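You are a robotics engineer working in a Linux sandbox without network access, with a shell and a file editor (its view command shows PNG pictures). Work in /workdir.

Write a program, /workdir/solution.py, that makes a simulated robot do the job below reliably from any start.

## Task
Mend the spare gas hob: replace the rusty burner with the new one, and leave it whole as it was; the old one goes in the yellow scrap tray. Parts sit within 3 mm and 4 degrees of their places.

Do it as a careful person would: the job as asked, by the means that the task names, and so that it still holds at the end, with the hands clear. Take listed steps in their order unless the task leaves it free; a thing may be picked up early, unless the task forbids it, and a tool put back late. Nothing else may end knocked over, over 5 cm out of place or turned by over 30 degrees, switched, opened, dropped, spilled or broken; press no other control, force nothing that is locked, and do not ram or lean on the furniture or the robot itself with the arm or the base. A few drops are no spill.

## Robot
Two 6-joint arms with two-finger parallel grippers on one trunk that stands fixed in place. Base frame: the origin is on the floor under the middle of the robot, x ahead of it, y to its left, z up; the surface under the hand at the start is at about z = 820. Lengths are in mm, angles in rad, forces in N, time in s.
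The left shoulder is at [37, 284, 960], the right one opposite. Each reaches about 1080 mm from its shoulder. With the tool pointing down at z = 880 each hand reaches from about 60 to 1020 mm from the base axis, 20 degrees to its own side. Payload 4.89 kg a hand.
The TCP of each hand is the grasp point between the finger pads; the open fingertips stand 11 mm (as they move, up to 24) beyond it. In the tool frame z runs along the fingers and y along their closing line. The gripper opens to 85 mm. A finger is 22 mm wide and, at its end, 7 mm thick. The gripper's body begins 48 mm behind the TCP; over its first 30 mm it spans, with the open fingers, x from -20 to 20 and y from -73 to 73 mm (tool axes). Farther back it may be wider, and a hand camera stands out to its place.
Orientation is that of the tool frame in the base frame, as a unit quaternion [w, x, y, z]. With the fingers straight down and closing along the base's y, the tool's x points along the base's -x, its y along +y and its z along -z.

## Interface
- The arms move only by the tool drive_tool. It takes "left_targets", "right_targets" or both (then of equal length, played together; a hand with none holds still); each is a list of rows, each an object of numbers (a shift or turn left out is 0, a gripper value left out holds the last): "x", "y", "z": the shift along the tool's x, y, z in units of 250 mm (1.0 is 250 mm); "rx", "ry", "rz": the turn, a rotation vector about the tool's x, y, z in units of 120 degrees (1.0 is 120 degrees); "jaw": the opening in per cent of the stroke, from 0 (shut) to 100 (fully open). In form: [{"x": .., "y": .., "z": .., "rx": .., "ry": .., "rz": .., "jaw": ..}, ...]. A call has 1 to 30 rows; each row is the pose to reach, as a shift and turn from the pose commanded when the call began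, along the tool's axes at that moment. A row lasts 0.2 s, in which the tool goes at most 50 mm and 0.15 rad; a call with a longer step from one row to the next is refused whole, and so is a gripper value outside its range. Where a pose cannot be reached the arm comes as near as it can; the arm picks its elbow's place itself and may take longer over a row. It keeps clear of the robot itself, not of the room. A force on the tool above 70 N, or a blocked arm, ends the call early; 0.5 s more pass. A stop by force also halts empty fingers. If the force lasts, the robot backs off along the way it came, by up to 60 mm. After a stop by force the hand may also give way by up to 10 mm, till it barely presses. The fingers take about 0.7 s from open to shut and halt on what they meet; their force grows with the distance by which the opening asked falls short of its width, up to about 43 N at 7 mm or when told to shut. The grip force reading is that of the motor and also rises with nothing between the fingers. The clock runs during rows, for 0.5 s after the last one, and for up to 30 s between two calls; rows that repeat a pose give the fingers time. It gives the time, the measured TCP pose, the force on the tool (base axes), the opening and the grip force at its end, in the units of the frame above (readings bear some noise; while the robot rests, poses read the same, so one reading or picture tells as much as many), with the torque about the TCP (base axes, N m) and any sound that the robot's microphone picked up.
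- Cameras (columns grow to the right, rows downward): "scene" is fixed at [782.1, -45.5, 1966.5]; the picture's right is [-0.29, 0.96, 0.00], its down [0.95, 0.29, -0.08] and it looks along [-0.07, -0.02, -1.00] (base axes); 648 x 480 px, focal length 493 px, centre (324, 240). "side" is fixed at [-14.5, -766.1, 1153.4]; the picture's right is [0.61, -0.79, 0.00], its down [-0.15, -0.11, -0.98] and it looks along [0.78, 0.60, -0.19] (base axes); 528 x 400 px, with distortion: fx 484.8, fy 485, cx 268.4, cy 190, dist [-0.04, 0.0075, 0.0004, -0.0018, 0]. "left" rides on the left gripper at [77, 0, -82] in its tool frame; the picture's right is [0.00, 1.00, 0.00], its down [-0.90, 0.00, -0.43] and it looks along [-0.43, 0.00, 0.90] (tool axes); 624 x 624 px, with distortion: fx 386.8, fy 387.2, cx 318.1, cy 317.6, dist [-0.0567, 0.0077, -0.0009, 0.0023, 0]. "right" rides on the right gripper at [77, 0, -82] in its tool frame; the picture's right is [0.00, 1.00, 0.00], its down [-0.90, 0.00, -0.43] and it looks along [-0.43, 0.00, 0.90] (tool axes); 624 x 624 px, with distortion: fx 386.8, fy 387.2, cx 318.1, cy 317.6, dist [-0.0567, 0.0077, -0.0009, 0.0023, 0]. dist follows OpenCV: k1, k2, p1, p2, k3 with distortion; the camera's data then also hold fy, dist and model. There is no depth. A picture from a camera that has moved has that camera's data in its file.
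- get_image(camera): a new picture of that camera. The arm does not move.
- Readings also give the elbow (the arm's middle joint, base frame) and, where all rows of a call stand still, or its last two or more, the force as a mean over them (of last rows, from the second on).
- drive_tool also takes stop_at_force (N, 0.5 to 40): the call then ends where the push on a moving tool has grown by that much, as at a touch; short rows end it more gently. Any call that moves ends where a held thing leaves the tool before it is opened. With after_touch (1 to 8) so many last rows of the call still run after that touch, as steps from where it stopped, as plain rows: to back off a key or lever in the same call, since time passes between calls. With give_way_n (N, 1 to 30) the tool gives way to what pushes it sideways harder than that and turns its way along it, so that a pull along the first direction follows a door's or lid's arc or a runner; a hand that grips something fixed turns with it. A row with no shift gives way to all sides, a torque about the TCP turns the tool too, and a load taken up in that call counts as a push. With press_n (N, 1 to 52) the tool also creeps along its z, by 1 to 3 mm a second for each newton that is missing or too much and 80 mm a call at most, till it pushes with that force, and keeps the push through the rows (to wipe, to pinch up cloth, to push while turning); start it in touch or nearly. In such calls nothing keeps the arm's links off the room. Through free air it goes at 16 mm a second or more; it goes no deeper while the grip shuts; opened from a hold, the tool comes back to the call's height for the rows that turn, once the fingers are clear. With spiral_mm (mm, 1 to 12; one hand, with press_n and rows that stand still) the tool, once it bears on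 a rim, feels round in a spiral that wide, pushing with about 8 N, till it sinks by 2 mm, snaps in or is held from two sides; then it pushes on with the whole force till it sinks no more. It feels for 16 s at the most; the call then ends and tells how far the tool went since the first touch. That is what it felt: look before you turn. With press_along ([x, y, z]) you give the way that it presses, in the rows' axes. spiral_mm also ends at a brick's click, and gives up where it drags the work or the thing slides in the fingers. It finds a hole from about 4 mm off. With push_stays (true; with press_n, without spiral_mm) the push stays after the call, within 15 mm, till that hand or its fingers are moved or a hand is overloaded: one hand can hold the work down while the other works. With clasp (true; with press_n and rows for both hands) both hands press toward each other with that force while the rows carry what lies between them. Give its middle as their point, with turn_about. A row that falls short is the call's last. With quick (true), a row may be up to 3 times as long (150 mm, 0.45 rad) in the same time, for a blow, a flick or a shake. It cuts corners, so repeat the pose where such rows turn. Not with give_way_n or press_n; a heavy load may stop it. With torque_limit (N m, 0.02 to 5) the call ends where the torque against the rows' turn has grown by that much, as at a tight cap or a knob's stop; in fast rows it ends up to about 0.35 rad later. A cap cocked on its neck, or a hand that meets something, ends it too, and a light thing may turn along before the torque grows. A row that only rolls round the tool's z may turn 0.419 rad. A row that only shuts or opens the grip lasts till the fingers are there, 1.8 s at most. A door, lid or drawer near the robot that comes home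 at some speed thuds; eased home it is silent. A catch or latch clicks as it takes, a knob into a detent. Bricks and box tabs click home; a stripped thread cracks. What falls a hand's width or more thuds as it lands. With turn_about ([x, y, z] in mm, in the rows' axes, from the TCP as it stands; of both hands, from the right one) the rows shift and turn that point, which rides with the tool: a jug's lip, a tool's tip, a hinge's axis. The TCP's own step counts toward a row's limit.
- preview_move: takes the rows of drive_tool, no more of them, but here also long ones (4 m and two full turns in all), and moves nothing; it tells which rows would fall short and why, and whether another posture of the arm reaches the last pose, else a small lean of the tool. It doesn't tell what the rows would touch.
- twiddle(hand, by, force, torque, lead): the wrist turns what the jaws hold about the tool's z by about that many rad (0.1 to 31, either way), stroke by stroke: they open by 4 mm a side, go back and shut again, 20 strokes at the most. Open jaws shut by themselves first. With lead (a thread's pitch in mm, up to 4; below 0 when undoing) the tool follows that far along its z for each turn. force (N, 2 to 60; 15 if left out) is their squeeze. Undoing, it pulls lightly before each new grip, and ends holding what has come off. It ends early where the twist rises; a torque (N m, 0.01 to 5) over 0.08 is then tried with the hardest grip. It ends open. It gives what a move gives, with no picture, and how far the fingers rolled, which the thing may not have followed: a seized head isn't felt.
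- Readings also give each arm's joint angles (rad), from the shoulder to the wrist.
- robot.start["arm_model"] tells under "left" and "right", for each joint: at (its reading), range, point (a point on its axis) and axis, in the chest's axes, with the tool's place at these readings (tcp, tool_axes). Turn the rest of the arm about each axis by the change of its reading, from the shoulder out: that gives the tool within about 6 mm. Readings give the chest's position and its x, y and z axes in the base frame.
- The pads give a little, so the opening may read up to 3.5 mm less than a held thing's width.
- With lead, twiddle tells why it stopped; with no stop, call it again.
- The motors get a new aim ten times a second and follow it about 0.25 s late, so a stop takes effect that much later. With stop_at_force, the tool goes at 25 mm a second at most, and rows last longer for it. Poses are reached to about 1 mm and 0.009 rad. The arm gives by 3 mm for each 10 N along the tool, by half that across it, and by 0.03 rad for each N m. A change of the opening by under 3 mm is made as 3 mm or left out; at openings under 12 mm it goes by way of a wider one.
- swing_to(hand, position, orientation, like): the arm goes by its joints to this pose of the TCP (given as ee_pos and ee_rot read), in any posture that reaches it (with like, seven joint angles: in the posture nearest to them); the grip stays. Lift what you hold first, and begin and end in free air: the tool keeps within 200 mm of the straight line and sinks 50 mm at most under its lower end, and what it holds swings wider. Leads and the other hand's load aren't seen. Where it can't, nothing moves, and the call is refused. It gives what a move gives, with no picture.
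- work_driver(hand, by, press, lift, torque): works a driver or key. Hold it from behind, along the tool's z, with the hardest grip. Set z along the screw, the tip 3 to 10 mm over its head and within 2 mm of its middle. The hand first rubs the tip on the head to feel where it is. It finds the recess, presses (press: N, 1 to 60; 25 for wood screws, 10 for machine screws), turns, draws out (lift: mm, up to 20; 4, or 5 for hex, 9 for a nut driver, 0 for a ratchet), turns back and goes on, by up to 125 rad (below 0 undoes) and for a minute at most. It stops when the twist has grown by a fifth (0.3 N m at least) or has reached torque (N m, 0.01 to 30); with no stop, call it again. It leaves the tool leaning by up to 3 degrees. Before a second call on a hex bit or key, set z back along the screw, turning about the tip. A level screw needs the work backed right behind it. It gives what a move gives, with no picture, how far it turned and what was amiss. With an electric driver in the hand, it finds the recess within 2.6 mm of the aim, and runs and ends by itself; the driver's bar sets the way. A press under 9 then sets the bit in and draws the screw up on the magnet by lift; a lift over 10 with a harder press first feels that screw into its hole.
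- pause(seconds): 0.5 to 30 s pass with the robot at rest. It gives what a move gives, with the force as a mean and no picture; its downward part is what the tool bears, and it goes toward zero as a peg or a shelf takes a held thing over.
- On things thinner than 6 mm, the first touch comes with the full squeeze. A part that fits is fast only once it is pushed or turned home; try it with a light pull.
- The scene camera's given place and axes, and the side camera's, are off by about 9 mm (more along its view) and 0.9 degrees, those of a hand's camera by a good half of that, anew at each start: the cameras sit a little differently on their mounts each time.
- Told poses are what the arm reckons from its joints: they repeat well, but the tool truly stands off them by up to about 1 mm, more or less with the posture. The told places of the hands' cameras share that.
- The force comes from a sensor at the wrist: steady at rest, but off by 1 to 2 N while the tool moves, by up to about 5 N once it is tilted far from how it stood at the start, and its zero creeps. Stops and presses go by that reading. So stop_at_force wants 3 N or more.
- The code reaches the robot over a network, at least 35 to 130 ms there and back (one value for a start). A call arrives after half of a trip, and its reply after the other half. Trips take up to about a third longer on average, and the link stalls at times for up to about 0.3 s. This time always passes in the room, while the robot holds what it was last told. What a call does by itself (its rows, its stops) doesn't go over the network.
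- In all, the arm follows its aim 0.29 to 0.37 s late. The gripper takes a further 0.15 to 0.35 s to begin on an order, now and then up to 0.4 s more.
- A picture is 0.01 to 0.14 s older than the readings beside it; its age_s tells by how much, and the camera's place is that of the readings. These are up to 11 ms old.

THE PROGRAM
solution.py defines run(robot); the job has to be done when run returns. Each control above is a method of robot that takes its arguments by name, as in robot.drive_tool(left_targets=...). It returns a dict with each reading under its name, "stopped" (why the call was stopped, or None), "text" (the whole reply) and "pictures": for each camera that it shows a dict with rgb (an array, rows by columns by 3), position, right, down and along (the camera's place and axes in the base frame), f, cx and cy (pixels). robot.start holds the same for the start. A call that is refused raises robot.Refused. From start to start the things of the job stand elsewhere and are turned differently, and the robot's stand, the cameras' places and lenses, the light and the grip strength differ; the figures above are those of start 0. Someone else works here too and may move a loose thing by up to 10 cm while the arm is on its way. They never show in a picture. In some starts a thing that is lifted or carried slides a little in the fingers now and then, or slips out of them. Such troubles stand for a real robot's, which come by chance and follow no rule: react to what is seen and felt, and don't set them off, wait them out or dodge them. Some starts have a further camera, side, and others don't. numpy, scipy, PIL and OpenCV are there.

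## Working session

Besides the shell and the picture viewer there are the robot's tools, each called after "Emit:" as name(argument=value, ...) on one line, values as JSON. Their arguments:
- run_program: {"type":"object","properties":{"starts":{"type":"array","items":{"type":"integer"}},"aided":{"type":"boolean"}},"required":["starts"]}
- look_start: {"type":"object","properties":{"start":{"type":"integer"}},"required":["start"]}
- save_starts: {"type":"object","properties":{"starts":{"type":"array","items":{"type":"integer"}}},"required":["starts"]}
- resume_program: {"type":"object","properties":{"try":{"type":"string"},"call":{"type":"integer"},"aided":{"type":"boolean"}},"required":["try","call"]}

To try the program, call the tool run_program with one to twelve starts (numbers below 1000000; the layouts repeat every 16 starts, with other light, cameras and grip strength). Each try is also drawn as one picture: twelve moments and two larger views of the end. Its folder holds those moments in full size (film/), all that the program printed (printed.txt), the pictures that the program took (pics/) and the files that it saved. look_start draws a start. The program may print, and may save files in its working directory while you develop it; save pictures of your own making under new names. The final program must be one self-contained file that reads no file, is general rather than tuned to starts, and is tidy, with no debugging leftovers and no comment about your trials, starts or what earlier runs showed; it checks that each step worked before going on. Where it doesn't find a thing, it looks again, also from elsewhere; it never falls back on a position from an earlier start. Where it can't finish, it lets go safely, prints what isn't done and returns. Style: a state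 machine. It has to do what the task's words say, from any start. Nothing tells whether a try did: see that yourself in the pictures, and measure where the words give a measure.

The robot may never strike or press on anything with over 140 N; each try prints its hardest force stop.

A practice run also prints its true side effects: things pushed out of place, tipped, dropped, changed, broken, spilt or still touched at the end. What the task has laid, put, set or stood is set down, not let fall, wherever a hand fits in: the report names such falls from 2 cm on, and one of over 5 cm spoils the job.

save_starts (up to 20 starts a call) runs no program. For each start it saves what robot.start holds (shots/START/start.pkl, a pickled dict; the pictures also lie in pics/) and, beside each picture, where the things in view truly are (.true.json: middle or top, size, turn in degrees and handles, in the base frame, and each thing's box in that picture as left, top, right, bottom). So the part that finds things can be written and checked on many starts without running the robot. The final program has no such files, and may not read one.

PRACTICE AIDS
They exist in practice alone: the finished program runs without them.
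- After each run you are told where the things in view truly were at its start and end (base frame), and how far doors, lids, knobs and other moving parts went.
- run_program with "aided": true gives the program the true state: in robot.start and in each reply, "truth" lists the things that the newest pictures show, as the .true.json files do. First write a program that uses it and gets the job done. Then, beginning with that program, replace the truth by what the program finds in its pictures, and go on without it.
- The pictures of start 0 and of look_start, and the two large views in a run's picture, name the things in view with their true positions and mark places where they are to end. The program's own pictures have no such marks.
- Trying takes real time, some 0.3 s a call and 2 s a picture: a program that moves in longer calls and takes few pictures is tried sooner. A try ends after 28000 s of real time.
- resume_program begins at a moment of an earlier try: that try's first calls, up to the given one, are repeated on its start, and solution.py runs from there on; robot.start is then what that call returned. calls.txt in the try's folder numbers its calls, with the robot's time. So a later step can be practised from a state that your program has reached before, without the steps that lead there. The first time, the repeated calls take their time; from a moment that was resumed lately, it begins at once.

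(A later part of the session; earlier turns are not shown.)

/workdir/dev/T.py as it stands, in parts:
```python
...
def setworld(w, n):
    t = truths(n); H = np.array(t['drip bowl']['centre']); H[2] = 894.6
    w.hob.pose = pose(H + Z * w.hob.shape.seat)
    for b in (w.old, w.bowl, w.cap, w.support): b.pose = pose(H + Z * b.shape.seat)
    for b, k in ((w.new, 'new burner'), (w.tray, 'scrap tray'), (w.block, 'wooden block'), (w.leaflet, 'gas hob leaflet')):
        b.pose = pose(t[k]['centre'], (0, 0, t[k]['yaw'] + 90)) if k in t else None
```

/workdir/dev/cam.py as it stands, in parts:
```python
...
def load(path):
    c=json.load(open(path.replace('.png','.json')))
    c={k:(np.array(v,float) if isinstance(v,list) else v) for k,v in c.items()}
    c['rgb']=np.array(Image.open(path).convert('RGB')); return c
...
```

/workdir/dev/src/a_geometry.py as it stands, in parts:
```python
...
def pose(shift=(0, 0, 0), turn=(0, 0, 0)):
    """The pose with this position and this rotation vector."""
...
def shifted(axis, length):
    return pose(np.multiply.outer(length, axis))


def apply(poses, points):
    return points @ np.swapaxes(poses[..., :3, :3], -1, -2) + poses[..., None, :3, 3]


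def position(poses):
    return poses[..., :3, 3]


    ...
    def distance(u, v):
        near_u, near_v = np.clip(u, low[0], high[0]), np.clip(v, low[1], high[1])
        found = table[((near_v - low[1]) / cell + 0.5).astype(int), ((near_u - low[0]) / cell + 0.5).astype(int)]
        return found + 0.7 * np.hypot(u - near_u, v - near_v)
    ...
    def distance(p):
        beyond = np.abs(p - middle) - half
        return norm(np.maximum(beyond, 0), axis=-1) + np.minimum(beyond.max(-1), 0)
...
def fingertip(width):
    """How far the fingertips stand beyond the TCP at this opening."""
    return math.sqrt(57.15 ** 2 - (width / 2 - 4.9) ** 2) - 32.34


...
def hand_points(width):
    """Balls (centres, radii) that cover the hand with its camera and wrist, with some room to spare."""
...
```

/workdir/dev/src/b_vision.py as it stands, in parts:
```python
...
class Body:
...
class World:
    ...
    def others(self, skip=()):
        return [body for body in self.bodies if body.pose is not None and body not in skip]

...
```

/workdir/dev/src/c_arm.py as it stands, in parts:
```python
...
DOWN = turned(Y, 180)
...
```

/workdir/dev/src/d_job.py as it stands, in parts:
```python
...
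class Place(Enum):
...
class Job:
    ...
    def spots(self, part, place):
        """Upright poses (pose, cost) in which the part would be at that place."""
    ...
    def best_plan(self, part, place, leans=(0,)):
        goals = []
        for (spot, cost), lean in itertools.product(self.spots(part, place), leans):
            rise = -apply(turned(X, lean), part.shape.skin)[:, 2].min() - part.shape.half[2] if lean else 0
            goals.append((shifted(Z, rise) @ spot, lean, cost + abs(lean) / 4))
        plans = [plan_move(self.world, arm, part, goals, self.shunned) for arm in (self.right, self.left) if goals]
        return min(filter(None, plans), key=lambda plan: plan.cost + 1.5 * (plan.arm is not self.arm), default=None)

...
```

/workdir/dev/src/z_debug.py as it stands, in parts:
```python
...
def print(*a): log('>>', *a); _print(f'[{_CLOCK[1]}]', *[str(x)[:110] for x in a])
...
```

```bash
cd /workdir/dev; cat src/c_arm.py
```

```text
# -------------------------------------------------------------------------- the arms

DOWN = turned(Y, 180)
HAND_CAMERA = np.array([77.0, 0, -82])
FULLY_OPEN = 85.0


class Mishap(Exception):
    """A step didn't go as planned; what it dealt with has to be looked at anew."""


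class Arm:
    """One arm with its hand and camera. All moves are given as poses of the TCP in the base frame."""
    REACH, WRIST, OFFSET, LINK = 807, 242.1, 134, 100

    def __init__(self, robot, side):
        self.robot, self.side = robot, side
        self.sign = 1 if side == "left" else -1
        self.base = np.add(robot.start["chest position"], robot.start["arm_model"][side]["point"][0])
        self.home = pose((440, 400 * self.sign, 1130)) @ DOWN
        self.camera = Camera(side)
        self.read(robot.start)

    def read(self, reply):
        w, x, y, z = reply[f"{self.side}_ee_rot"]
        self.tool = pose(reply[f"{self.side}_ee_pos"], np.degrees(Rotation.from_quat([x, y, z, w]).as_rotvec()))
        self.width = float(np.clip(reply[f"{self.side}_grip_width"], 0, FULLY_OPEN))
        return reply

    def picture(self):
        reply = self.read(self.robot.get_image(camera=self.side))
        return View(self.camera, reply["pictures"][self.side], self.tool, self.width)

    def wait(self, seconds):
        self.read(self.robot.pause(seconds=seconds))

    def posture(self, tools):
        """For each pose the angles (azimuth, lean away, lean aside, roll), and the arm's outer joint."""
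        wrist = position(tools) - self.WRIST * tools[..., :3, 2]
        x, y, _ = (wrist - self.base).T
        out = np.maximum(np.hypot(x, y), self.OFFSET + 1)
        azimuth = np.degrees(np.arctan2(y, x) + self.sign * np.arcsin(self.OFFSET / out))
        local = turned(Z, -azimuth) @ tools @ DOWN
        angles = np.stack([azimuth, -np.degrees(np.arctan2(local[:, 0, 2], local[:, 2, 2])),
                           -np.degrees(np.arcsin(np.clip(local[:, 1, 2], -1, 1))),
                           np.degrees(np.arctan2(local[:, 1, 0], local[:, 1, 1]))], -1)
        joint = wrist - self.LINK * (turned(Z, azimuth) @ turned(Y, -angles[:, 1]))[:, :3, 0]
        return angles, joint

    @staticmethod
    def oriented(angles):
        azimuth, away, aside, roll = np.transpose(angles)
        return turned(Z, azimuth) @ turned(Y, -away) @ turned(X, aside) @ turned(Z, roll) @ DOWN

    def strain(self, tools):
        """How awkward each pose is for the arm; infinite where it can't be taken."""
        angles, joint = self.posture(tools)
        _, away, aside, roll = angles.T
        stretch = np.sqrt(np.maximum(((joint - self.base) ** 2).sum(-1) - self.OFFSET ** 2, 0))
        able = ((stretch < self.REACH) & (stretch > 230) & (np.abs(roll) < 165) & (np.abs(aside) < 62)
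                & (away > -45) & (away < 72) & (joint[:, 2] > World.NOMINAL_TABLE + 65))
        return np.where(able, np.abs(roll) / 90 + np.maximum(stretch - self.REACH + 25, 0) / 25, np.inf)

    def blend(self, start, goal, via=()):
        """Closely spaced poses from start to goal, along straight lines through the points `via`."""
        angles = self.posture(np.array([start, goal]))[0]
        corners = np.array([position(start), *via, position(goal)])
        along = np.concatenate([[0], np.cumsum(norm(np.diff(corners, axis=0), axis=1) + 1e-3)])
        share = np.linspace(0, 1, 2 + int(max(along[-1] / 10, np.abs(angles[1] - angles[0]).max() / 3)))
        points = np.stack([np.interp(share * along[-1], along, axis) for axis in corners.T], -1)
        return pose(points) @ self.oriented(angles[0] + np.outer(share, angles[1] - angles[0]))

    def drive(self, targets, jaw=None, **options):
        """Play one call's rows. Gives why the call was stopped, or None."""
        rows = []
        for step in inv(self.tool) @ np.array(targets):
            values = np.concatenate([position(step) / 250, rotation_vector(step) / 120])
            rows.append(dict(zip(("x", "y", "z", "rx", "ry", "rz"), values.tolist())))
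            if jaw is not None:
                rows[-1]["jaw"] = float(np.clip(100 * jaw / FULLY_OPEN, 0, 100))
        try:
            return self.read(self.robot.drive_tool(**{f"{self.side}_targets": rows}, **options))["stopped"]
        except self.robot.Refused as refusal:
            raise Mishap(f"a move was refused: {refusal}") from refusal

    def pace(self, path, speed):
        """The rows that run through the path's poses at a speed in mm/s, starting and ending gently."""
        path = np.concatenate([[self.tool], path])
        steps = inv(path[:-1]) @ path[1:]
        spans = np.maximum(norm(position(steps), axis=1) / (0.2 * speed),
                           norm(rotation_vector(steps), axis=1) / min(0.07 * speed, 7.5)) + 1e-6
        ends = np.cumsum(spans)
        ramp = np.array([0.5] + [1] * max(math.ceil(ends[-1]) - 1, 0) + [0.5])
        times = np.cumsum(ramp) / ramp.sum() * ends[-1]
        index = np.minimum(np.searchsorted(ends, times), len(steps) - 1)
        share = 1 - (ends[index] - times)[:, None] / spans[index, None]
        return path[index] @ pose(position(steps)[index] * share, rotation_vector(steps)[index] * share)

    def follow(self, path, speed, jaw=None):
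        """Go through free air along the path."""
        rows = self.pace(path, speed)
        for some in np.array_split(rows, math.ceil(len(rows) / 28)):
            stopped = self.drive([*some, some[-1]], jaw)
            if stopped:
                raise Mishap(stopped)
            distance, angle = difference(self.tool, some[-1])
            if distance > 10 or angle > 4:
                raise Mishap(f"the {self.side} arm fell short of a pose")

    def move(self, target, speed=100, jaw=None):
        self.follow([target], speed, jaw)

    def align(self, target):
        """Take a nearby pose as exactly as the arm can."""
        for _ in range(3):
            distance, angle = difference(self.tool, target)
            if distance > 0.3 or angle > 0.35:
                self.move(target, 50)

    def feel(self, target, force, speed):
        """Go slowly toward the target. Gives whether the hand or its load touched something on the way."""
        rows = self.pace([target], speed)
        for some in np.array_split(rows, math.ceil(len(rows) / 30)):
            stopped = self.drive(some, stop_at_force=force)
            if stopped:
                if "left the tool" in stopped:
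                    raise Mishap(stopped)
                return True
        return False

    def set_jaw(self, width):
        self.drive([self.tool] * 4, width)


# ------------------------------------------------------------------------- planning

def route(world, arm, goal, load=None, held=None):
    """A low path to above the goal on which the hand and its load clear everything, or None."""
    skip = [load] if load else []
    cargo = apply(held, load.shape.skin[:700]) if load else None

    def lack(tools):
        missing = (6 if load else 18) - np.minimum(*[world.clearance(tools, w, skip) for w in widths])
        if load:
            missing = np.maximum(missing, load.shape.gap - world.distance(apply(tools, cargo), skip).min(-1))
        return missing

    widths = (arm.width, arm.width if load else FULLY_OPEN)
    start, end = position(arm.tool), position(goal)
    middle, aside = (start + end) / 2, unit(np.cross(Z, end - start))
    detours = [[]] + [[middle + side * aside] for side in (-45, 45, -100, 100)]
    detours += [[start - back * X, end - back * X] for back in (40, 120)]
    best_cost, best = np.inf, None
    for via in detours:
        path = arm.blend(arm.tool, goal, via)
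        strides = norm(np.diff(position(path), axis=0), axis=1)
        if strides.sum() >= best_cost:
            continue
        lift, low = np.zeros(len(path)), np.arange(len(path))
        while len(low) and lift.max() < 300:
            missing = lack(shifted(Z, lift[low]) @ path[low])
            low = low[missing > 0]
            lift[low] += missing[missing > 0] + 1.5
        apart = np.abs(np.subtract.outer(*[np.arange(len(path))] * 2))
        heights = ((position(path)[:, 2] + lift) - 7 * np.maximum(apart - 2, 0)).max(1)
        path = shifted(Z, heights - position(path)[:, 2]) @ path
        cost = strides.sum() + 4 * (heights.max() - max(start[2], end[2]))
        if not len(low) and cost < best_cost and np.isfinite(arm.strain(path[1:])).all():
            best_cost, best = cost, path
    return best


def look_pose(world, arm, target, roll, lean, distance):
    """A free pose from which the hand's camera sees the target, as near to the wish as can be, or None."""
    options = grid(np.arange(-135, 136, 15), np.arange(0, 51, 5), distance + np.array([-30, 0, 40, 90]))
    azimuth = arm.posture(pose([target]) @ DOWN)[0][0, 0]
    tools = arm.oriented(np.c_[np.full(len(options), azimuth), options[:, 1], 0 * options[:, 1], options[:, 0]])
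    aim = math.cos(math.radians(18)) * Z - math.sin(math.radians(18)) * X
    tools = pose(target) @ tools @ pose(-HAND_CAMERA - np.outer(options[:, 2], aim))
    cost = (np.abs(options - (roll, lean, distance)) / (15, 10, 30)).sum(1) + 0.5 * arm.strain(tools)
    for index in np.argsort(cost)[:min(150, np.isfinite(cost).sum())]:
        if world.clearance(tools[index], FULLY_OPEN) > 24:
            return tools[index]
    return None


@dataclass
class Plan:
    """One move of a part: who takes it how, and where to."""
    cost: float
    arm: Arm
    grip: Grip
    grasp: np.ndarray       # the tool's pose in the part's frame
    depth: float            # how far the fingertips reach past the place where the part is held
    opening: float
    goal: np.ndarray        # the part's pose when it is let go


def hand_penalty(world, part, where, tool, width, opening):
    """What it costs that the hand is short of room to take or leave the part at `where`."""
    def room(tools, jaw):
        centres, radii = hand_points(round(jaw))
        points = apply(tools, centres)
        own = Body(part.name, part.shape, where).distance(points) - radii
        return own.min(), (world.distance(points, [part]) - radii).min()

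    opened = min(room(tool @ shifted(Z, [0, -10, -22, -36]), opening))
    shut = min(room(shifted(Z, [0, 15, 35]) @ tool, width)[1], room(tool[None], width + 4)[0])
    if min(opened, shut) < 0.2:
        return np.inf
    return 0.6 * max(4 - opened, 0) + 0.5 * max(1.5 - shut, 0)


def plan_move(world, arm, part, goals, shunned=()):
    """The best way for this arm to bring the part to one of the goals (pose, lean, cost), or None.

    A goal with a lean has the part let go askew, turned about the fingers' closing line.
    """
    shape = part.shape
    kinds = [(grip, lean, depth, spare, flip) for grip in shape.grips for lean in grip.leans for depth in grip.depths
             for spare in (17, 9) for flip in ((90, -90) if grip.radius else (90,))]
    grasps = np.array([pose((grip.radius, 0, grip.height - shape.seat), flip * Z) @ turned(Y, lean) @ DOWN
                       @ shifted(Z, depth - fingertip(grip.width)) for grip, lean, depth, _, flip in kinds])
    own_costs = np.array([grip.cost + 2.5 * grip.depths.index(depth) + (spare < 17) for grip, _, depth, spare, _ in kinds])
    sides = np.arange(45, 360, 90) if shape.period else np.arange(0, 360, 15)
    ends = np.array([goal @ turned(Z, side) @ turned(X, lean) for goal, lean, _ in goals for side in sides])
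    stations = [part.pose @ turned(Z, sides), ends]

    def rough_cost(wheres):
        tools = (wheres[None] @ grasps[:, None]).reshape(-1, 4, 4)
        lean = 180 - tilt(tools)
        cost = np.full(len(tools), np.inf)
        fit = (lean < 72) & (np.abs(tools[:, 2, 1]) < 0.75)
        if fit.any():
            cost[fit] = lean[fit] / 12 + arm.strain(tools[fit]) + 0.5 * arm.strain(shifted(Z, 60) @ tools[fit])
        return cost.reshape(len(grasps), -1), tools.reshape(len(grasps), -1, 4, 4)

    costs, tools = zip(*map(rough_cost, stations))
    costs[1][:] += np.repeat([cost for _, _, cost in goals], len(sides))
    for tool in shunned:
        near = norm(position(tools[0]) - position(tool), axis=-1) < 12
        costs[0][near & (np.einsum("...ij,ij", tools[0][..., :3, :3], tool[:3, :3]) > 2.85)] += 4
    twist = np.abs(wrap(np.tile(sides, len(goals)) - sides[:, None])) / (25 if shape.period else 100)
    checked = set()
    for _ in range(2500):
        totals = own_costs + costs[0].min(1) + costs[1].min(1)
        kind = totals.argmin()
        if not np.isfinite(totals[kind]):
            break
        first = costs[0][kind].argmin()
        last = (costs[1][kind] + twist[first]).argmin()
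        grip, _, depth, spare, _ = kinds[kind]
        opening = min(grip.width + spare + 4 * (grip.width < 10), FULLY_OPEN)
        unchecked = [(end, kind, index) for end, index in enumerate((first, last)) if (end, kind, index) not in checked]
        if not unchecked:
            return Plan(totals[kind], arm, grip, turned(Z, sides[first]) @ grasps[kind], depth, opening,
                        ends[last] @ turned(Z, -sides[first]))
        end, _, index = unchecked[0]
        checked.add(unchecked[0])
        costs[end][kind, index] += hand_penalty(world, part, stations[end][index], tools[end][kind, index], grip.width, opening)
    return None


def free_spots(world, part, wish, count=4):
    """Upright poses (pose, cost) on the hob's top or the worktop where the part is in nothing's way."""
    shape, radius = part.shape, part.shape.half[0]
    top = inv(world.top)
    taken = np.concatenate([apply(top @ body.pose, body.shape.skin[:200])[:, 1] for body in world.others([part])])
    spots = grid(np.arange(-HOB_HALF - 9, HOB_HALF + World.ROOM_BEHIND_HOB - radius - 8, 6),
                 np.arange(taken.min(), taken.max(), 6), [0])
    spots = spots[norm(spots, axis=1) > shape.keep_out + 10]
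    beyond_tray = np.abs(apply(inv(world.tray.pose) @ world.top, spots)) - world.tray.shape.half
    spots = spots[norm(np.maximum(beyond_tray[:, :2], 0), axis=1) > radius + 20]
    cost = norm(spots[:, :2] - wish, axis=1) / 25
    for other in world.parts:
        if other is not part and other.pose is not None and not world.is_seated(other, 3):
            there = position(top @ other.pose) * (1, 1, 0)
            cost[norm(spots - there, axis=1) < radius + other.shape.half[0] + 28] = np.inf
    for end in [world.new.pose] * (part is not world.new) + [world.tray.pose]:
        lane = position(top @ end) * (1, 1, 0)
        off_lane = norm(spots - np.outer(np.clip(spots @ lane / (lane @ lane + 1), 0, 1), lane), axis=1)
        cost += np.maximum(radius + 35 - off_lane, 0) / 12
    relief = Relief(world, [part])
    ground = relief.heights[relief.cells(apply(world.top, spots)[:, None] + circle(shape.footing, 0, 8)[:, 0])]
    on_table = ground.max(1) < world.table + 1.5
    on_hob = (np.abs(ground - position(world.top)[2]) < 1.5).all(1)
    cost[~on_table & ~on_hob] = np.inf
    found = []
    while len(found) < count and np.isfinite(cost.min()):
        index = cost.argmin()
        spot = world.top @ pose(spots[index] + (shape.half[2] - HOB_HEIGHT * on_table[index]) * Z, part.seat_turn * Z)
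        if world.distance(apply(shifted(Z, 12) @ spot, shape.skin[:600]), [part]).min() > 11:
            found.append((spot, cost[index]))
            cost[norm(spots - spots[index], axis=1) < 70] = np.inf
        cost[norm(spots - spots[index], axis=1) < 7] = np.inf
    return found
```

```bash
cd /workdir/dev; cat src/d_job.py
```

```text
# ----------------------------------------------------------------- the state machine

class State(Enum):
    SURVEY = auto()
    CHOOSE = auto()
    APPROACH = auto()
    GRASP = auto()
    CARRY = auto()
    SET_DOWN = auto()
    CHECK = auto()
    RECOVER = auto()
    INSPECT = auto()
    GIVE_UP = auto()
    END = auto()


class Place(Enum):
    ASIDE = "out of the way"
    TRAY = "in the scrap tray"
    SEAT = "in its place on the hob"


class Impasse(Exception):
    """The job can't be finished."""


SURE, FOUND, HINT = 0.55, 0.4, 0.2      # levels of agreement between a shape and the pictures
ANY_LEAN = (0, 15, 32, 50, 70, 90, 107, 130, 155, 180)
SMALL_LEAN = (0, 8, 16, 25, 35, 48)
NEAR = np.array([2, 2, 2, 3, 3, 3.0])


class Job:
    MOST_MOVES, MOST_MISHAPS_IN_A_ROW = 36, 9

    def __init__(self, robot):
        self.robot, self.world = robot, World()
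        self.left, self.right = Arm(robot, "left"), Arm(robot, "right")
        self.scene = Camera("scene")
        self.stack = [self.world.new, self.world.bowl, self.world.cap, self.world.support]
        self.arm = self.right
        self.part = self.place = self.plan = None
        self.held = None        # the part's pose in the tool's frame while it is in the hand
        self.shunned = []       # tool poses at which a grasp has failed
        self.moves, self.mishaps = Counter(), 0

    def run(self):
        state = State.SURVEY
        while state is not State.END:
            try:
                state = getattr(self, state.name.lower())()
            except Mishap as mishap:
                print(f"{state.name.lower()}: {mishap}")
                self.mishaps += 1
                state = State.RECOVER if self.mishaps <= self.MOST_MISHAPS_IN_A_ROW else State.GIVE_UP
            except Impasse as impasse:
                print(f"{state.name.lower()}: {impasse}")
                state = State.GIVE_UP

    # ---- moving and looking

    def travel(self, arm, goal, jaw=FULLY_OPEN):
        """Bring an empty hand to a pose, over whatever is between; the other arm makes room."""
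        if arm is not self.arm:
            self.travel(self.arm, self.arm.home)
            self.arm = arm
        if max(difference(arm.tool, goal)) < 2 and abs(arm.width - jaw) < 2:
            return
        path = route(self.world, arm, goal)
        if path is None and goal is not arm.home:
            self.travel(arm, arm.home)
            path = route(self.world, arm, goal)
        if path is None:
            raise Mishap(f"the {arm.side} arm has no free way")
        if difference(arm.tool, path[0])[0] > 10:
            arm.move(path[0], 150)
        steep = difference(path[-1], goal)[0] > 6
        arm.follow(path if steep else [*path[:-1], goal], 200, jaw)
        if steep:
            arm.move(goal, 100)

    def handier(self, target):
        """The arm that gets at this point more easily."""
        def effort(arm):
            return norm(target[:2] - arm.base[:2]) - 60 * (arm is self.arm)
        return min(self.left, self.right, key=effort)

    def look(self, arm, target, distance=230, wishes=((-45, 0), (45, 15))):
        """Pictures of a point from several sides; a wish is the (roll, lean) of the hand."""
        views, roll_now = [], arm.posture(arm.tool[None])[0][0, 3]
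        for roll, lean in wishes[::1 if roll_now < 0 else -1]:
            tool = look_pose(self.world, arm, target, roll, lean, distance)
            if tool is not None:
                self.travel(arm, tool)
                views.append(arm.picture())
        return views

    def overview(self):
        """The scene camera's picture, with both arms out of its way."""
        for arm in (self.arm, self.left, self.right):
            self.travel(arm, arm.home)
        return View(self.scene, self.robot.get_image(camera="scene")["pictures"]["scene"])

    def leans(self, body):
        if body not in self.world.parts:
            return (0,)
        return SMALL_LEAN if body.shape.radius > 60 else ANY_LEAN

    def track(self, body, views):
        """Update the place of the hob or the tray from pictures that show some of it."""
        world = self.world
        if sum(len(world.edges_in_sight(body, body.pose, view)) for view in views) < 25:
            return
        where = refine(world, body, body.pose, views, FLAT / (8, 8, 1, 1, 1, 40), reaches=(10, 7, 5, 3, 2, 2))
        fit = Fit(agreement(world, body, where, views), where)
        if fit.score < FOUND:
            other = sweep(world, body, views, position(body.pose), 110)
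            fit = other if other.score > max(FOUND, fit.score + 0.2) else fit
        if body is world.hob:
            world.move_hob(fit.pose)
            world.move_hob(refine(world, body, body.pose, views, FLAT / (20, 20, 1, 1, 1, 60),
                                  riders=world.seated([self.part]), reaches=(2.5, 2, 2, 2)))
        else:
            body.pose = fit.pose

    def hints(self, body):
        """Guesses at where a thing is that isn't where it should be, from ever wider searches."""
        world = self.world
        if body.pose is not None:
            centre = position(body.pose)
            views = self.look(self.handier(centre), centre, 340)
            if views:
                yield sweep(world, body, views, centre, 125, self.leans(body))
        yield sweep(world, body, [self.overview()], (800, -100), (250, 750), self.leans(body)[:1])
        targets = grid([700, 850], np.arange(-700, 501, 200), [world.table + 40])
        for target in sorted(targets, key=lambda t: norm(t - position(self.arm.tool if body.pose is None else body.pose))):
            views = self.look(self.handier(target), target, 360)
            if views:
                yield sweep(world, body, views, target, 120, self.leans(body))

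    def examine(self, body, guess, views):
        """The best fit near a guess, in close pictures."""
        world = self.world
        if not views:
            return Fit(0, guess)
        if body not in world.parts:
            return best_fit(world, body, guess[None], views, FLAT, 6)
        self.track(world.hob, views)
        fit = best_fit(world, body, guess[None], views, FREE, 2.5)
        if fit.score < SURE or difference(fit.pose, guess)[1] > 5 or tilt(fit.pose) > 5:
            fit = max(fit, sweep(world, body, views, position(guess), 24, self.leans(body)))
        return fit

    def locate(self, body, arm=None, views=None):
        """Find a thing exactly: first where it is believed to be, then wherever it may have got to."""
        fit = Fit(0, body.pose)
        if body.pose is not None:
            centre = position(body.pose)
            views = views or self.look(arm or self.handier(centre), centre)
            fit = self.examine(body, body.pose, views)
        for count, hint in enumerate(self.hints(body) if fit.score < SURE else ()):
            if hint.score > HINT:
                body.pose, centre = hint.pose, position(hint.pose)
                closer = self.look(self.handier(centre), centre, 230, ((-25, 20), (65, 0)))
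                other = self.examine(body, hint.pose, closer)
                fit, views = (other, closer) if other > fit else (fit, views)
                body.pose = fit.pose
            if fit.score > FOUND or count >= 3 and fit.score > 1.5 * HINT:
                break
        if fit.score < 1.5 * HINT:
            raise Impasse(f"the {body.name} is nowhere to be seen")
        body.pose = fit.pose
        if body in self.world.parts and tilt(body.pose) < 3.2:
            self.level(body, views)

    def level(self, part, views):
        """Sharpen the pose of a part that lies flat, by the height of what it lies on."""
        world = self.world
        flat = pose(position(part.pose), heading(part.pose) * Z)
        rest = world.seat(part) if world.is_seated(part) else Relief(world, [part]).rest(part.shape, flat[None], 3000)[0]
        rise = position(rest)[2] - position(flat)[2]
        if abs(rise) < 2.5:
            part.pose = refine(world, part, shifted(Z, rise) @ flat, views, FLAT)
        elif part.shape.radius < 60 and norm(position(inv(world.top) @ flat)[:2]) > 10:
            part.pose = refine(world, part, flat, views, STANDING)

    def watch_load(self):
        """See how the part now sits in the fingers."""
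        arm, part, plan, world = self.arm, self.part, self.plan, self.world
        view = arm.picture()
        if not self.is_holding():
            raise Mishap(f"the {part.name} has left the fingers")
        part.pose = arm.tool @ self.held
        pinch = arm.tool @ shifted(Z, fingertip(plan.grip.width) - min(plan.depth, 8))
        freedom = np.array([10, 0.4, 10, 15 if plan.grip.radius else 1.5, 15, 2])
        sways = np.arange(-30, 31, 5) if plan.grip.radius else [0]
        seeds = nudged(part.pose, grid([-6, 0, 6], [0], np.arange(-4, 13, 4), sways, np.arange(-24, 25, 8), [0]), pinch)
        kept = refine(world, part, part.pose, [view], freedom / (25, 1, 25, 15, 15, 2), pinch)
        slid = best_fit(world, part, seeds, [view], freedom, 3, pinch)
        part.pose = slid.pose if slid.score > max(agreement(world, part, kept, [view]) + 0.04, HINT) else kept
        self.held = inv(arm.tool) @ part.pose
        return view

    def is_holding(self):
        width = self.plan.grip.width
        return self.arm.width > max(width - 14, 1.2)

    # ---- deciding

    def is_scrapped(self):
        world = self.world
        if world.old.pose is None or world.tray.pose is None:
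            return False
        skin = apply(inv(world.tray.pose) @ world.old.pose, world.old.shape.skin)
        return (np.abs(skin[:, :2]) < world.tray.shape.half[:2]).all() and skin[:, 2].min() < -6

    def is_aside(self, part):
        world = self.world
        off_tray = world.tray.distance(apply(part.pose, part.shape.skin[:500])).min() > 5
        steady = tilt(part.pose) < 6 or part is world.cap
        return off_tray and steady and norm(position(inv(world.top) @ part.pose)[:2]) > part.shape.keep_out

    def is_fitted(self, part):
        """Whether a part is in its place; after several tries at it, a near miss will do."""
        return self.world.is_seated(part, 1 if self.moves[part, Place.SEAT] < 3 else 1.3)

    def next_task(self):
        """The hob is stripped from the top down to the first part that is amiss, and built up from there."""
        amiss = [index for index, part in enumerate(self.stack) if not self.is_fitted(part)]
        for part in reversed(self.stack[amiss[0] + 1:] if amiss else []):
            if not self.is_aside(part):
                return part, Place.ASIDE
        if not self.is_scrapped():
            return self.world.old, Place.TRAY
        return (self.stack[amiss[0]], Place.SEAT) if amiss else (None, None)

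    def spots(self, part, place):
        """Upright poses (pose, cost) in which the part would be at that place."""
        world = self.world
        if place is Place.SEAT:
            return [(world.seat(part), 0)]
        if place is Place.TRAY:
            floor = position(world.tray.pose) + (4 - world.tray.shape.half[2] + part.shape.half[2]) * Z
            return [(pose(floor), 0)]
        tray = position(inv(world.top) @ world.tray.pose)
        away = np.sign(tray[1])
        wishes = {world.support: (-138, tray[1] + 200 * away), world.bowl: (-100, -100 * away), world.cap: (-102, 102 * away)}
        return free_spots(world, part, wishes.get(part, position(inv(world.top) @ part.pose)[:2]))

    def best_plan(self, part, place, leans=(0,)):
        goals = []
        for (spot, cost), lean in itertools.product(self.spots(part, place), leans):
            rise = -apply(turned(X, lean), part.shape.skin)[:, 2].min() - part.shape.half[2] if lean else 0
            goals.append((shifted(Z, rise) @ spot, lean, cost + abs(lean) / 4))
        plans = [plan_move(self.world, arm, part, goals, self.shunned) for arm in (self.right, self.left) if goals]
        return min(filter(None, plans), key=lambda plan: plan.cost + 1.5 * (plan.arm is not self.arm), default=None)

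    # ---- the states

    def survey(self):
        """Find everything, and learn how the cameras sit by looking at the whole hob."""
        world = self.world
        view = self.overview()
        if world.hob.pose is None:
            fit = sweep(world, world.hob, [view], (850, 0), (300, 550))
            world.hob.pose = fit.pose
            if fit.score < HINT:
                world.hob.pose = None
                self.locate(world.hob)
            for part in (world.old, world.bowl, world.cap, world.support):
                part.pose = world.seat(part)
        balance(world, self.scene, [view])
        seen_at = best_fit(world, world.hob, world.hob.pose[None], [view], FLAT, 10).pose
        for body in (world.leaflet, world.tray, world.new, world.block):
            fit = sweep(world, body, [view], position(seen_at), (230, 800))
            body.pose = fit.pose if fit.score > (0.3 if body is world.block else FOUND) else None

        wishes = ((-75, 0), (-35, 25), (0, 0), (35, 35), (75, 10))
        for arm, freedom in ((self.right, (15, 15, 1.5, 0.15, 0.15, 3)), (self.left, (0.7, 0.7, 0.4, 0.1, 0.1, 0.2))):
            views = self.look(arm, position(world.top), 290, wishes)
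            if len(views) < 3:
                raise Impasse(f"the {arm.side} hand can't get a look at the hob")
            if arm is self.right:
                world.move_hob(best_fit(world, world.hob, world.hob.pose[None], views, STANDING, 14).pose)
            calibrate(world, arm.camera, views, np.array(freedom))
            balance(world, arm.camera, views)
            if agreement(world, world.hob, world.hob.pose, views) < SURE:
                raise Mishap("the pictures of the hob don't agree")
            if arm is self.right:
                world.move_hob(pose(position(world.hob.pose), heading(world.hob.pose) * Z))
                correction = world.hob.pose @ inv(seen_at)
                self.scene.mount = inv(view.told) @ correction @ view.pose
                for body in world.others([world.hob] + world.seated()):
                    body.pose = correction @ body.pose
                found = sweep(world, world.support, views, position(world.top), 0)
                world.support.seat_turn = heading(inv(world.top) @ found.pose)
                world.support.pose = world.seat(world.support)
        self.locate(world.new)
        if world.tray.pose is None:
            self.locate(world.tray)
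        return State.CHOOSE

    def choose(self):
        world = self.world
        self.part, self.place = part, place = self.next_task()
        if part is None:
            return State.INSPECT
        if sum(self.moves.values()) >= self.MOST_MOVES:
            raise Impasse("too many moves have been made")
        if place is Place.TRAY:
            self.locate(world.tray)
        if part is world.new and not self.moves[part, place]:
            self.locate(part)
        self.plan = self.best_plan(part, place)
        if self.plan is None:
            askew = [lean for lean in (-105, -70, -55, -30, 0, 30, 55, 70, 105) if abs(lean) < max(tilt(part.pose) - 45, 1)]
            self.plan = self.best_plan(part, place, ANY_LEAN + tuple(-a for a in ANY_LEAN)) if place is Place.TRAY else None
            if self.plan is None:
                self.place, self.plan = Place.ASIDE, self.best_plan(part, Place.ASIDE, askew)
        if self.plan is None:
            raise Mishap(f"no way is seen to take the {part.name}")
        return State.APPROACH

    def approach(self):
        """Hover over the part and see that it still lies as it did."""
        world, part, plan = self.world, self.part, self.plan
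        self.travel(plan.arm, part.pose @ plan.grasp @ shifted(Z, -36), plan.opening)
        view = self.arm.picture()
        self.track(world.hob, [view])
        fit = best_fit(world, part, part.pose[None], [view], FLAT if tilt(part.pose) < 1 else NEAR, 3)
        if fit.score < 1.5 * HINT or difference(fit.pose, part.pose)[0] > 6:
            raise Mishap(f"the {part.name} isn't where it was")
        part.pose = fit.pose
        return State.GRASP

    def grasp(self):
        arm, part, plan = self.arm, self.part, self.plan
        target = part.pose @ plan.grasp
        self.shunned.append(target)
        arm.align(target @ shifted(Z, -22))
        if arm.feel(target, 6, 20) and difference(arm.tool, target)[0] > 2.5:
            raise Mishap(f"the fingers met something on their way to the {part.name}")
        for back in (0, 1.2, 2.4):
            arm.align(target @ shifted(Z, -back))
            arm.set_jaw(0)
            if arm.width < plan.grip.width + 2:
                break
            arm.set_jaw(plan.opening)
        if not max(plan.grip.width - 3.6, 1.5) < arm.width < plan.grip.width + 2:
            raise Mishap(f"the fingers closed to {arm.width:.0f} mm on the {part.name}")
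        self.shunned.pop()
        self.held = pose(position(inv(arm.tool) @ target) * (1, 0, 1)) @ inv(plan.grasp)
        self.moves[part, self.place] += 1
        return State.CARRY

    def release_pose(self):
        """Where the tool has to be for the part to be at its goal. A part that hangs far askew is left to level itself."""
        plan = self.plan
        tool = plan.goal @ inv(self.held)
        if difference(tool, plan.goal @ plan.grasp)[1] < 16 and np.isfinite(self.arm.strain(tool[None]))[0]:
            return tool
        if self.place is Place.SEAT:
            spots = self.spots(self.part, Place.ASIDE)
            if spots:
                self.place, plan.goal = Place.ASIDE, placed(plan.goal, position(spots[0][0]))
        return plan.goal @ plan.grasp

    def carry(self):
        """Carry the part low and in short legs, with a look at it after each."""
        arm, part = self.arm, self.part
        for leg in range(20):
            path = route(self.world, arm, self.release_pose(), part, self.held)
            if path is None:
                raise Mishap(f"there is no free way for the {part.name}")
            rise = difference(arm.tool, path[0])[0]
            if rise > 3:
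                arm.move(path[0], 40)
            if leg or rise <= 3:
                if len(path) < 18:
                    arm.follow(path, 70)
                    return State.SET_DOWN
                arm.follow(path[:13], 70)
            self.watch_load()
        raise Mishap(f"the {part.name} doesn't get to its goal")

    def set_down(self):
        """Line the part up by sight, lower it till it touches, and let go."""
        arm, part, plan, world = self.arm, self.part, self.plan, self.world
        base = world.tray if self.place is Place.TRAY else world.hob
        shifts = [0 * X] * 2 + [1.4 * turned(Z, angle)[:3, 0] for angle in (0, 180, 90, 270, 45, 225, 135, 315)] + [0 * X]
        start = position(arm.tool)[2]
        for attempt, shift in enumerate(shifts):
            if attempt < 2:
                view, before = self.watch_load(), base.pose
                self.track(base, [view])
                if self.place is not Place.ASIDE:
                    plan.goal = base.pose @ inv(before) @ plan.goal
            target = pose(shift) @ self.release_pose()
            if norm(position(target)[:2] - position(arm.tool)[:2]) > 12:
                return State.CARRY
            arm.align(placed(target, np.append(position(target)[:2], position(arm.tool)[2])))
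            arm.feel(shifted(Z, -12) @ target, 7 if self.place is Place.SEAT else 4, 10)
            if self.place is not Place.SEAT or position(arm.tool)[2] - position(target)[2] < 2.3 or attempt == len(shifts) - 1:
                break
            arm.move(shifted(Z, start - position(arm.tool)[2] if attempt == 0 else 4) @ arm.tool, 40)
        self.let_go()
        return State.CHECK

    def let_go(self):
        arm = self.arm
        self.part.pose, self.held = arm.tool @ self.held, None
        arm.set_jaw(self.plan.opening)
        arm.move(arm.tool @ shifted(Z, -36), 60)

    def check(self):
        self.locate(self.part, self.arm)
        self.mishaps, self.shunned = 0, []
        return State.CHOOSE

    def lay_down(self):
        """Empty the hand: lower what it still holds till that touches, or note where it fell."""
        arm, world, part = self.arm, self.world, self.part
        arm.wait(1.5)
        if self.is_holding():
            arm.feel(placed(arm.tool, np.append(position(arm.tool)[:2], world.table + 10)), 4, 15)
            self.let_go()
        else:
            part.pose = Relief(world, [part]).rest(part.shape, (arm.tool @ self.held)[None], 1000)[0]
            self.held = None

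    def recover(self):
        """Get the hand free, then look again at the part and at those that it may have struck."""
        world, part = self.world, self.part
        if part is None:
            return State.SURVEY if not self.moves else State.CHOOSE
        was_carried = self.held is not None
        if was_carried:
            self.lay_down()
        arm = self.arm
        if world.clearance(arm.tool, arm.width) < 40:
            if not was_carried and self.plan:
                arm.set_jaw(self.plan.opening)
            arm.drive(arm.pace([arm.tool @ shifted(Z, -40)], 60))
        last_seen = position(part.pose)
        self.locate(part)
        if was_carried:
            for other in world.parts + [world.tray]:
                reach = part.shape.radius + other.shape.radius + 10
                near = min(norm(position(other.pose) - spot) for spot in (last_seen, position(part.pose))) < reach
                covered = other in (world.old, world.new) and world.is_seated(other)
                if other is not part and near and not covered:
                    self.locate(other)
        return State.CHOOSE

    def inspect(self):
        """A last look at the hob and the tray."""
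        world = self.world
        views = self.look(self.right, position(world.top), 230, ((-60, 20), (10, 0), (60, 20)))
        for self.part in (world.support, world.bowl, world.cap):
            self.locate(self.part, views=views)
        views = self.look(self.handier(position(world.tray.pose)), position(world.tray.pose))
        for self.part in (world.tray, world.old):
            self.locate(self.part, views=views)
        self.part = None
        if self.next_task()[0] is not None:
            return State.CHOOSE
        self.travel(self.arm, self.arm.home)
        print("The hob is whole again with the new burner, and the rusty one is in the scrap tray.")
        return State.END

    def give_up(self):
        try:
            if self.held is not None:
                self.lay_down()
            self.travel(self.arm, self.arm.home)
        except Mishap as mishap:
            print(f"giving up: {mishap}")
        if not self.is_scrapped():
            print(f"Not done: the rusty burner isn't {Place.TRAY.value}.")
        for part in self.stack:
            if not self.is_fitted(part):
                print(f"Not done: the {part.name} isn't {Place.SEAT.value}.")
        return State.END


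def run(robot):
    Job(robot).run()
```

```bash
cd /workdir/dev; cat src/z_debug.py; cat build.sh; cat T.py; cat t3.py
```

```text
# ======== DEBUG (never in the final file)
import time as _time, pickle as _pickle, traceback as _tb, os as _os
np.set_printoptions(precision=1, suppress=True, linewidth=200)
_LOG = []; _TRUTH = {}; _DUMP = []; _T0 = _time.process_time(); _CLOCK = [0, 0]
_print = print
def log(*a): _LOG.append(f'[{_CLOCK[1]}|{_CLOCK[0]:.0f}s|{_time.process_time() - _T0:.0f}] ' + ' '.join(str(x) for x in a))
def print(*a): log('>>', *a); _print(f'[{_CLOCK[1]}]', *[str(x)[:110] for x in a])
class _Spy:
    def __init__(s, r): s.r = r; s.start = r.start; s.Refused = r.Refused; s.note(r.start)
    def note(s, o):
        for t in o.get('truth') or []:
            if 'centre' in t: _TRUTH[t['name'].replace('gas hob leaflet', 'leaflet').replace('spare gas', 'gas')] = dict(t, call=_CLOCK[1])
        _CLOCK[0] = o['clock']; return o
    def __getattr__(s, k):
        def f(**kw):
            _CLOCK[1] += 1
            return s.note(getattr(s.r, k)(**kw))
        return f
def _vs(body):
    if body.pose is None: return f'{body.name}: None'
    t = _TRUTH.get(body.name); s = f'{body.name[:9]} {position(body.pose)} tilt {tilt(body.pose):.1f} hd {heading(body.pose):.1f}'
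    if t and t['call'] > _CLOCK[1] - 12:
        c = np.array(t['centre'], float)
        s += f" | err {position(body.pose) - c} ttilt {t.get('tilt')} tyaw {t.get('yaw', -90) + 90}"
    return s
def _wrap(cls, name, after):
    old = getattr(cls, name)
    def new(self, *a, **k):
        r = old(self, *a, **k); after(self, r, *a, **k); return r
    setattr(cls, name, new)
_oldinit = View.__init__
def _vinit(self, camera, picture, tool=None, width=None):
    _oldinit(self, camera, picture, tool, width); self.call = _CLOCK[1]
    _DUMP.append(dict(call=_CLOCK[1], cam=camera.name, tool=tool, width=width, mount=camera.mount, cast=camera.cast,
                      poses={b.name: b.pose for b in _JOB[0].world.bodies}, truth={k: v for k, v in _TRUTH.items() if v['call'] == _CLOCK[1]}))
View.__init__ = _vinit
_JOB = []
_bf = best_fit
def best_fit(world, body, seeds, views, freedom, blur, frame=None):
    f = _bf(world, body, seeds, views, freedom, blur, frame)
    log(f'     fit {body.name[:9]} n{len(seeds)} v{[v.call for v in views]} {f.score:.2f}', position(f.pose), f'tilt {tilt(f.pose):.1f}'); return f
_wrap(Job, 'locate', lambda s, r, b, *a, **k: log('  located', _vs(b)))
_wrap(Job, 'track', lambda s, r, b, v: log('    track', _vs(b), f'{agreement(s.world, b, b.pose, v):.2f}'))
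_wrap(Job, 'watch_load', lambda s, r: log('  load', _vs(s.part), 'slid', position(s.held @ s.plan.grasp), rotation_vector(s.held @ s.plan.grasp), 'w', s.arm.width, f'{agreement(s.world, s.part, s.part.pose, [r]):.2f}'))
_wrap(Arm, 'feel', lambda s, r, t, *a: log('  feel', r, position(s.tool) - position(t)))
def _chosen(s, r):
    if r is State.APPROACH:
        p = s.plan; a = p.arm.posture(np.array([s.part.pose @ p.grasp, p.goal @ p.grasp]))[0]
        log(f'TASK {s.part.name} -> {s.place.name} {p.arm.side} cost {p.cost:.1f} depth {p.depth} open {p.opening} goal', position(inv(s.world.top) @ p.goal), f'tilt {tilt(p.goal):.0f} hd {heading(p.goal):.0f}', a[0].round(), a[1].round())
_wrap(Job, 'choose', _chosen)
_wrap(Job, 'approach', lambda s, r: log('  hover', _vs(s.part)))
_wrap(Job, 'grasp', lambda s, r: log('  grasped w', s.arm.width, position(s.held @ s.plan.grasp)))
def _surveyed(s, r):
    for a in (s.right, s.left): log('mount', a.side, position(a.camera.mount), rotation_vector(a.camera.mount).round(2).tolist(), a.camera.cast.round(2).tolist())
    for b in s.world.bodies[:4]: log('   ', _vs(b))
    log('seat_turn', s.world.support.seat_turn)
_wrap(Job, 'survey', _surveyed)
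def run(robot):
    job = Job(_Spy(robot)); _JOB.append(job)
    try:
        if 'EXPERIMENT' in globals(): EXPERIMENT(job)
        else: job.run()
    except Exception: log(_tb.format_exc()); _print(_tb.format_exc()[-900:])
    _print(f'moves {sum(job.moves.values())} cpu {_time.process_time() - _T0:.0f}')
    open('log.txt', 'w').write('\n'.join(_LOG) + '\n'); _pickle.dump(_DUMP, open('dump.pkl', 'wb'))
#!/bin/bash
# build.sh final | debug [experiment.py]
cd /workdir/dev
cat src/[a-y]_*.py > /workdir/solution.py
[ "$1" = final ] || cat src/z_debug.py $2 >> /workdir/solution.py
python -m py_compile /workdir/solution.py && wc -l /workdir/solution.py
"""dev helpers: load the sources as one module, load saved pictures, draw overlays"""
import glob, json, os, pickle, sys, time
_src = ''.join(open(f).read() for f in sorted(glob.glob('/workdir/dev/src/[a-y]_*.py')))
exec(compile(_src, 'ALL', 'exec'))
from PIL import Image
np.set_printoptions(precision=2, suppress=True, linewidth=200)
def loadpic(path):
    c = json.load(open(path.replace('.png', '.json'))); c['rgb'] = np.array(Image.open(path).convert('RGB')); return c
def toolof(c):
    ax = np.array([c[k] for k in ('right', 'down', 'along')], float).T
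    Rc = Rotation.from_matrix(ax).as_matrix(); a = math.atan2(0.43, 0.903)
    M = np.array([[0, 1, 0], [-math.cos(a), 0, -math.sin(a)], [-math.sin(a), 0, math.cos(a)]]).T
    T = np.eye(4); T[:3, :3] = Rc @ M.T; T[:3, 3] = np.array(c['position']) - T[:3, :3] @ [77, 0, -82]; return T
def loadview(path, cam, width=85):
    c = loadpic(path)
    return View(cam, c) if 'scene' in path or 'side' in path else View(cam, c, toolof(c), width)
def overlay(world, view, bodies=None, up=2, crop=None, poses=None):
    im = cv2.resize(view.rgb, None, fx=up, fy=up, interpolation=cv2.INTER_CUBIC)
    m = cv2.resize(view.unmasked(), None, fx=up, fy=up); cs, _ = cv2.findContours((m > .5).astype(np.uint8), cv2.RETR_LIST, cv2.CHAIN_APPROX_NONE)
    cv2.drawContours(im, cs, -1, (255, 0, 255), 1)
    for i, b in enumerate(bodies or world.others()):
        P = b.pose if poses is None else poses[i]
        e = world.edges_in_sight(b, P, view)
        if len(e) == 0: continue
        at, n = view.project_edges(inv(view.pose) @ P, e); o, w = view.nearest_edges(at, n, 2.5)
        for p, oo, ww in zip(at, o, w):
            cv2.circle(im, tuple(int(round(x)) for x in ((p + .5) * up - .5) * 16), 16 + 4 * up, (0, 255, 0) if ww > .4 and abs(oo) < 1.3 else (0, 160, 255), -1, cv2.LINE_AA, 4)
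    if crop is not None:
        c = view.pixels(apply(inv(view.pose), np.array([crop[0]], float)))[0] * up; r = crop[1] * view.scale(np.array(crop[0])) * up
        im = cv2.getRectSubPix(im, (int(2 * r), int(2 * r)), (float(c[0]), float(c[1])))
    return im if view.tool is None else im[::-1, ::-1]
def sheet(ims, out, cols=3, size=600):
    rows = (len(ims) + cols - 1) // cols; W = np.zeros((rows * size, min(cols, len(ims)) * size, 3), np.uint8)
    for i, im in enumerate(ims):
        if im.ndim == 2: im = np.dstack([np.clip(im * 255, 0, 255).astype(np.uint8)] * 3)
        k = size / max(im.shape[:2]); im = cv2.resize(np.ascontiguousarray(im), (int(im.shape[1] * k), int(im.shape[0] * k)), interpolation=cv2.INTER_AREA)
        W[i // cols * size:i // cols * size + im.shape[0], i % cols * size:i % cols * size + im.shape[1]] = im
    Image.fromarray(W).save(out)
def truths(n):
    out = {}
    for f in glob.glob(f'/workdir/shots/{n}/pics/*.true.json'):
        for t in json.load(open(f))['things']: out[t['name']] = t
    return out
def setworld(w, n):
    t = truths(n); H = np.array(t['drip bowl']['centre']); H[2] = 894.6
    w.hob.pose = pose(H + Z * w.hob.shape.seat)
    for b in (w.old, w.bowl, w.cap, w.support): b.pose = pose(H + Z * b.shape.seat)
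    for b, k in ((w.new, 'new burner'), (w.tray, 'scrap tray'), (w.block, 'wooden block'), (w.leaflet, 'gas hob leaflet')):
        b.pose = pose(t[k]['centre'], (0, 0, t[k]['yaw'] + 90)) if k in t else None
from T import *
class R: 
    Refused=Exception
for n in range(16):
    r=R(); r.start=pickle.load(open(f'/workdir/shots/{n}/start.pkl','rb'))
    j=Job(r); w=j.world; setworld(w,n)
    if w.tray.pose is None: w.tray.pose=w.top@pose((-110,-310,-74.6+15))
    if w.leaflet.pose is None: w.leaflet.pose=w.top@pose((70,-390,-74.6+132.5))
    print('==',n,position(w.top)[:2],'new',position(inv(w.top)@w.new.pose))
    for k in range(9):
        part,place=j.next_task()
        if part is None: break
        t=time.time(); p=j.best_plan(part,place); t1=time.time()-t
        if p is None: print('  NO PLAN',part.name); break
        a=p.arm.posture(np.array([part.pose@p.grasp,p.goal@p.grasp]))[0]
        p.arm.tool=part.pose@p.grasp; p.arm.width=p.grip.width; t=time.time()
        path=route(w,p.arm,p.goal@p.grasp,part,inv(p.grasp)); j.arm=p.arm
        if n in (0,) or part in (w.new,) or place is Place.ASIDE and part is w.bowl or path is None:
          print(f'  {part.name[:6]} {place.name} {p.arm.side} c{p.cost:.1f} d{p.depth} o{p.opening}',position(inv(w.top)@p.goal).round(),f'hd {heading(p.goal):.0f}',a[0,1:].round(),a[1,1:].round(),f'{t1:.1f}s', 'NOPATH' if path is None else (len(path), round(position(path@inv(p.grasp))[:,2].max()-part.shape.half[2]-894.6), round(time.time()-t,1)))
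        part.pose=p.goal
```

```bash
cd /workdir/dev; cat > t4.py <<'EOF'
from T import *
class R: 
    Refused=Exception
n=0
r=R(); r.start=pickle.load(open(f'/workdir/shots/{n}/start.pkl','rb'))
j=Job(r); w=j.world; setworld(w,n)
p=j.best_plan(w.support,Place.ASIDE); w.support.pose=p.goal
print(position(inv(w.top)@p.goal))
sp=j.spots(w.cap,Place.ASIDE); print([(position(inv(w.top)@s),c) for s,c in sp])
part=w.cap; shape=part.shape; grip=shape.grips[0]
for depth in grip.depths:
    g=pose((grip.radius, 0, grip.height - shape.seat), 90 * Z) @ DOWN @ shifted(Z, depth - fingertip(grip.width))
    tool=part.pose@g
    def room(tools, jaw):
        centres, radii = hand_points(round(jaw))
        points = apply(tools, centres)
        own = Body(part.name, part.shape, part.pose).distance(points) - radii
        return own.min(), (w.distance(points, [part]) - radii).min()
    print(depth, room(tool @ shifted(Z, [0, -10, -22, -36]), 71), room(shifted(Z, [0, 15, 35]) @ tool, 54), room(tool[None],58))
print([ (ww,fingertip(ww)) for ww in (0,4,20,54,58,63,71,85)])
EOF
python t4.py
```

```text
[-138.   -508.65  -54.1 ]
[(array([-102.  , -100.37,    8.2 ]), np.float64(0.06503237852128223)), (array([-138.  , -184.37,  -66.4 ]), np.float64(3.595888155462169)), (array([-108.  ,   85.63,    8.2 ]), np.float64(7.5088688231086325)), (array([  90.  , -106.37,    8.2 ]), np.float64(7.681992818830666))]
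6 (np.float64(8.5), np.float64(-11.12771021045657)) (np.float64(2.0), np.float64(-11.12771021045657)) (np.float64(2.3584952354431152), np.float64(-11.12771021045657))
3 (np.float64(8.5), np.float64(-8.12771021045657)) (np.float64(-0.25), np.float64(-8.12771021045657)) (np.float64(2.0), np.float64(-8.12771021045657))
1.5 (np.float64(8.5), np.float64(-6.62771021045657)) (np.float64(-0.25), np.float64(-6.62771021045657)) (np.float64(2.0), np.float64(-6.62771021045657))
[(0, 24.599551280283194), (4, 24.73637427167216), (20, 24.581986086221548), (54, 20.36400838645956), (58, 19.480000964878414), (63, 18.242235023770938), (71, 15.927613365485549), (85, 10.699081077550893)]
```

```bash
cd /workdir/dev; cat >> t4.py <<'EOF'
centres, radii = hand_points(71); pts=apply(tool,centres)
for b in w.others([part]):
    d=b.distance(pts)-radii; i=d.argmin(); print(b.name,d[i],centres[i],radii[i],apply(inv(w.top),pts)[i])
EOF
python t4.py | tail -9
```

```text
[(0, 24.599551280283194), (4, 24.73637427167216), (20, 24.581986086221548), (54, 20.36400838645956), (58, 19.480000964878414), (63, 18.242235023770938), (71, 15.927613365485549), (85, 10.699081077550893)]
gas hob -6.62771021045657 [   0.    0. -195.] 52.0 [  0.    -0.   232.06]
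scrap tray 185.33429504905172 [ 84.  14. -96.] 28.0 [-14.   -84.   133.06]
leaflet 12.461929888903398 [ 84. -14. -96.] 28.0 [ 14.   -84.   133.06]
wooden block 262.5542019437575 [-19.5   65.5  -23.07] 4.0 [-65.5   19.5   60.14]
rusty burner 9.552486419677734 [-2.1  35.5  15.93] 0.0 [-35.5    2.1   21.14]
new burner 231.4389203060566 [-19.5  -65.5  -23.07] 4.0 [65.5  19.5  60.14]
drip bowl 16.300972271695827 [   0.    0. -150.] 48.0 [  0.    -0.   187.06]
pan support 315.0412625842173 [ 84.  14. -96.] 28.0 [-14.   -84.   133.06]
```

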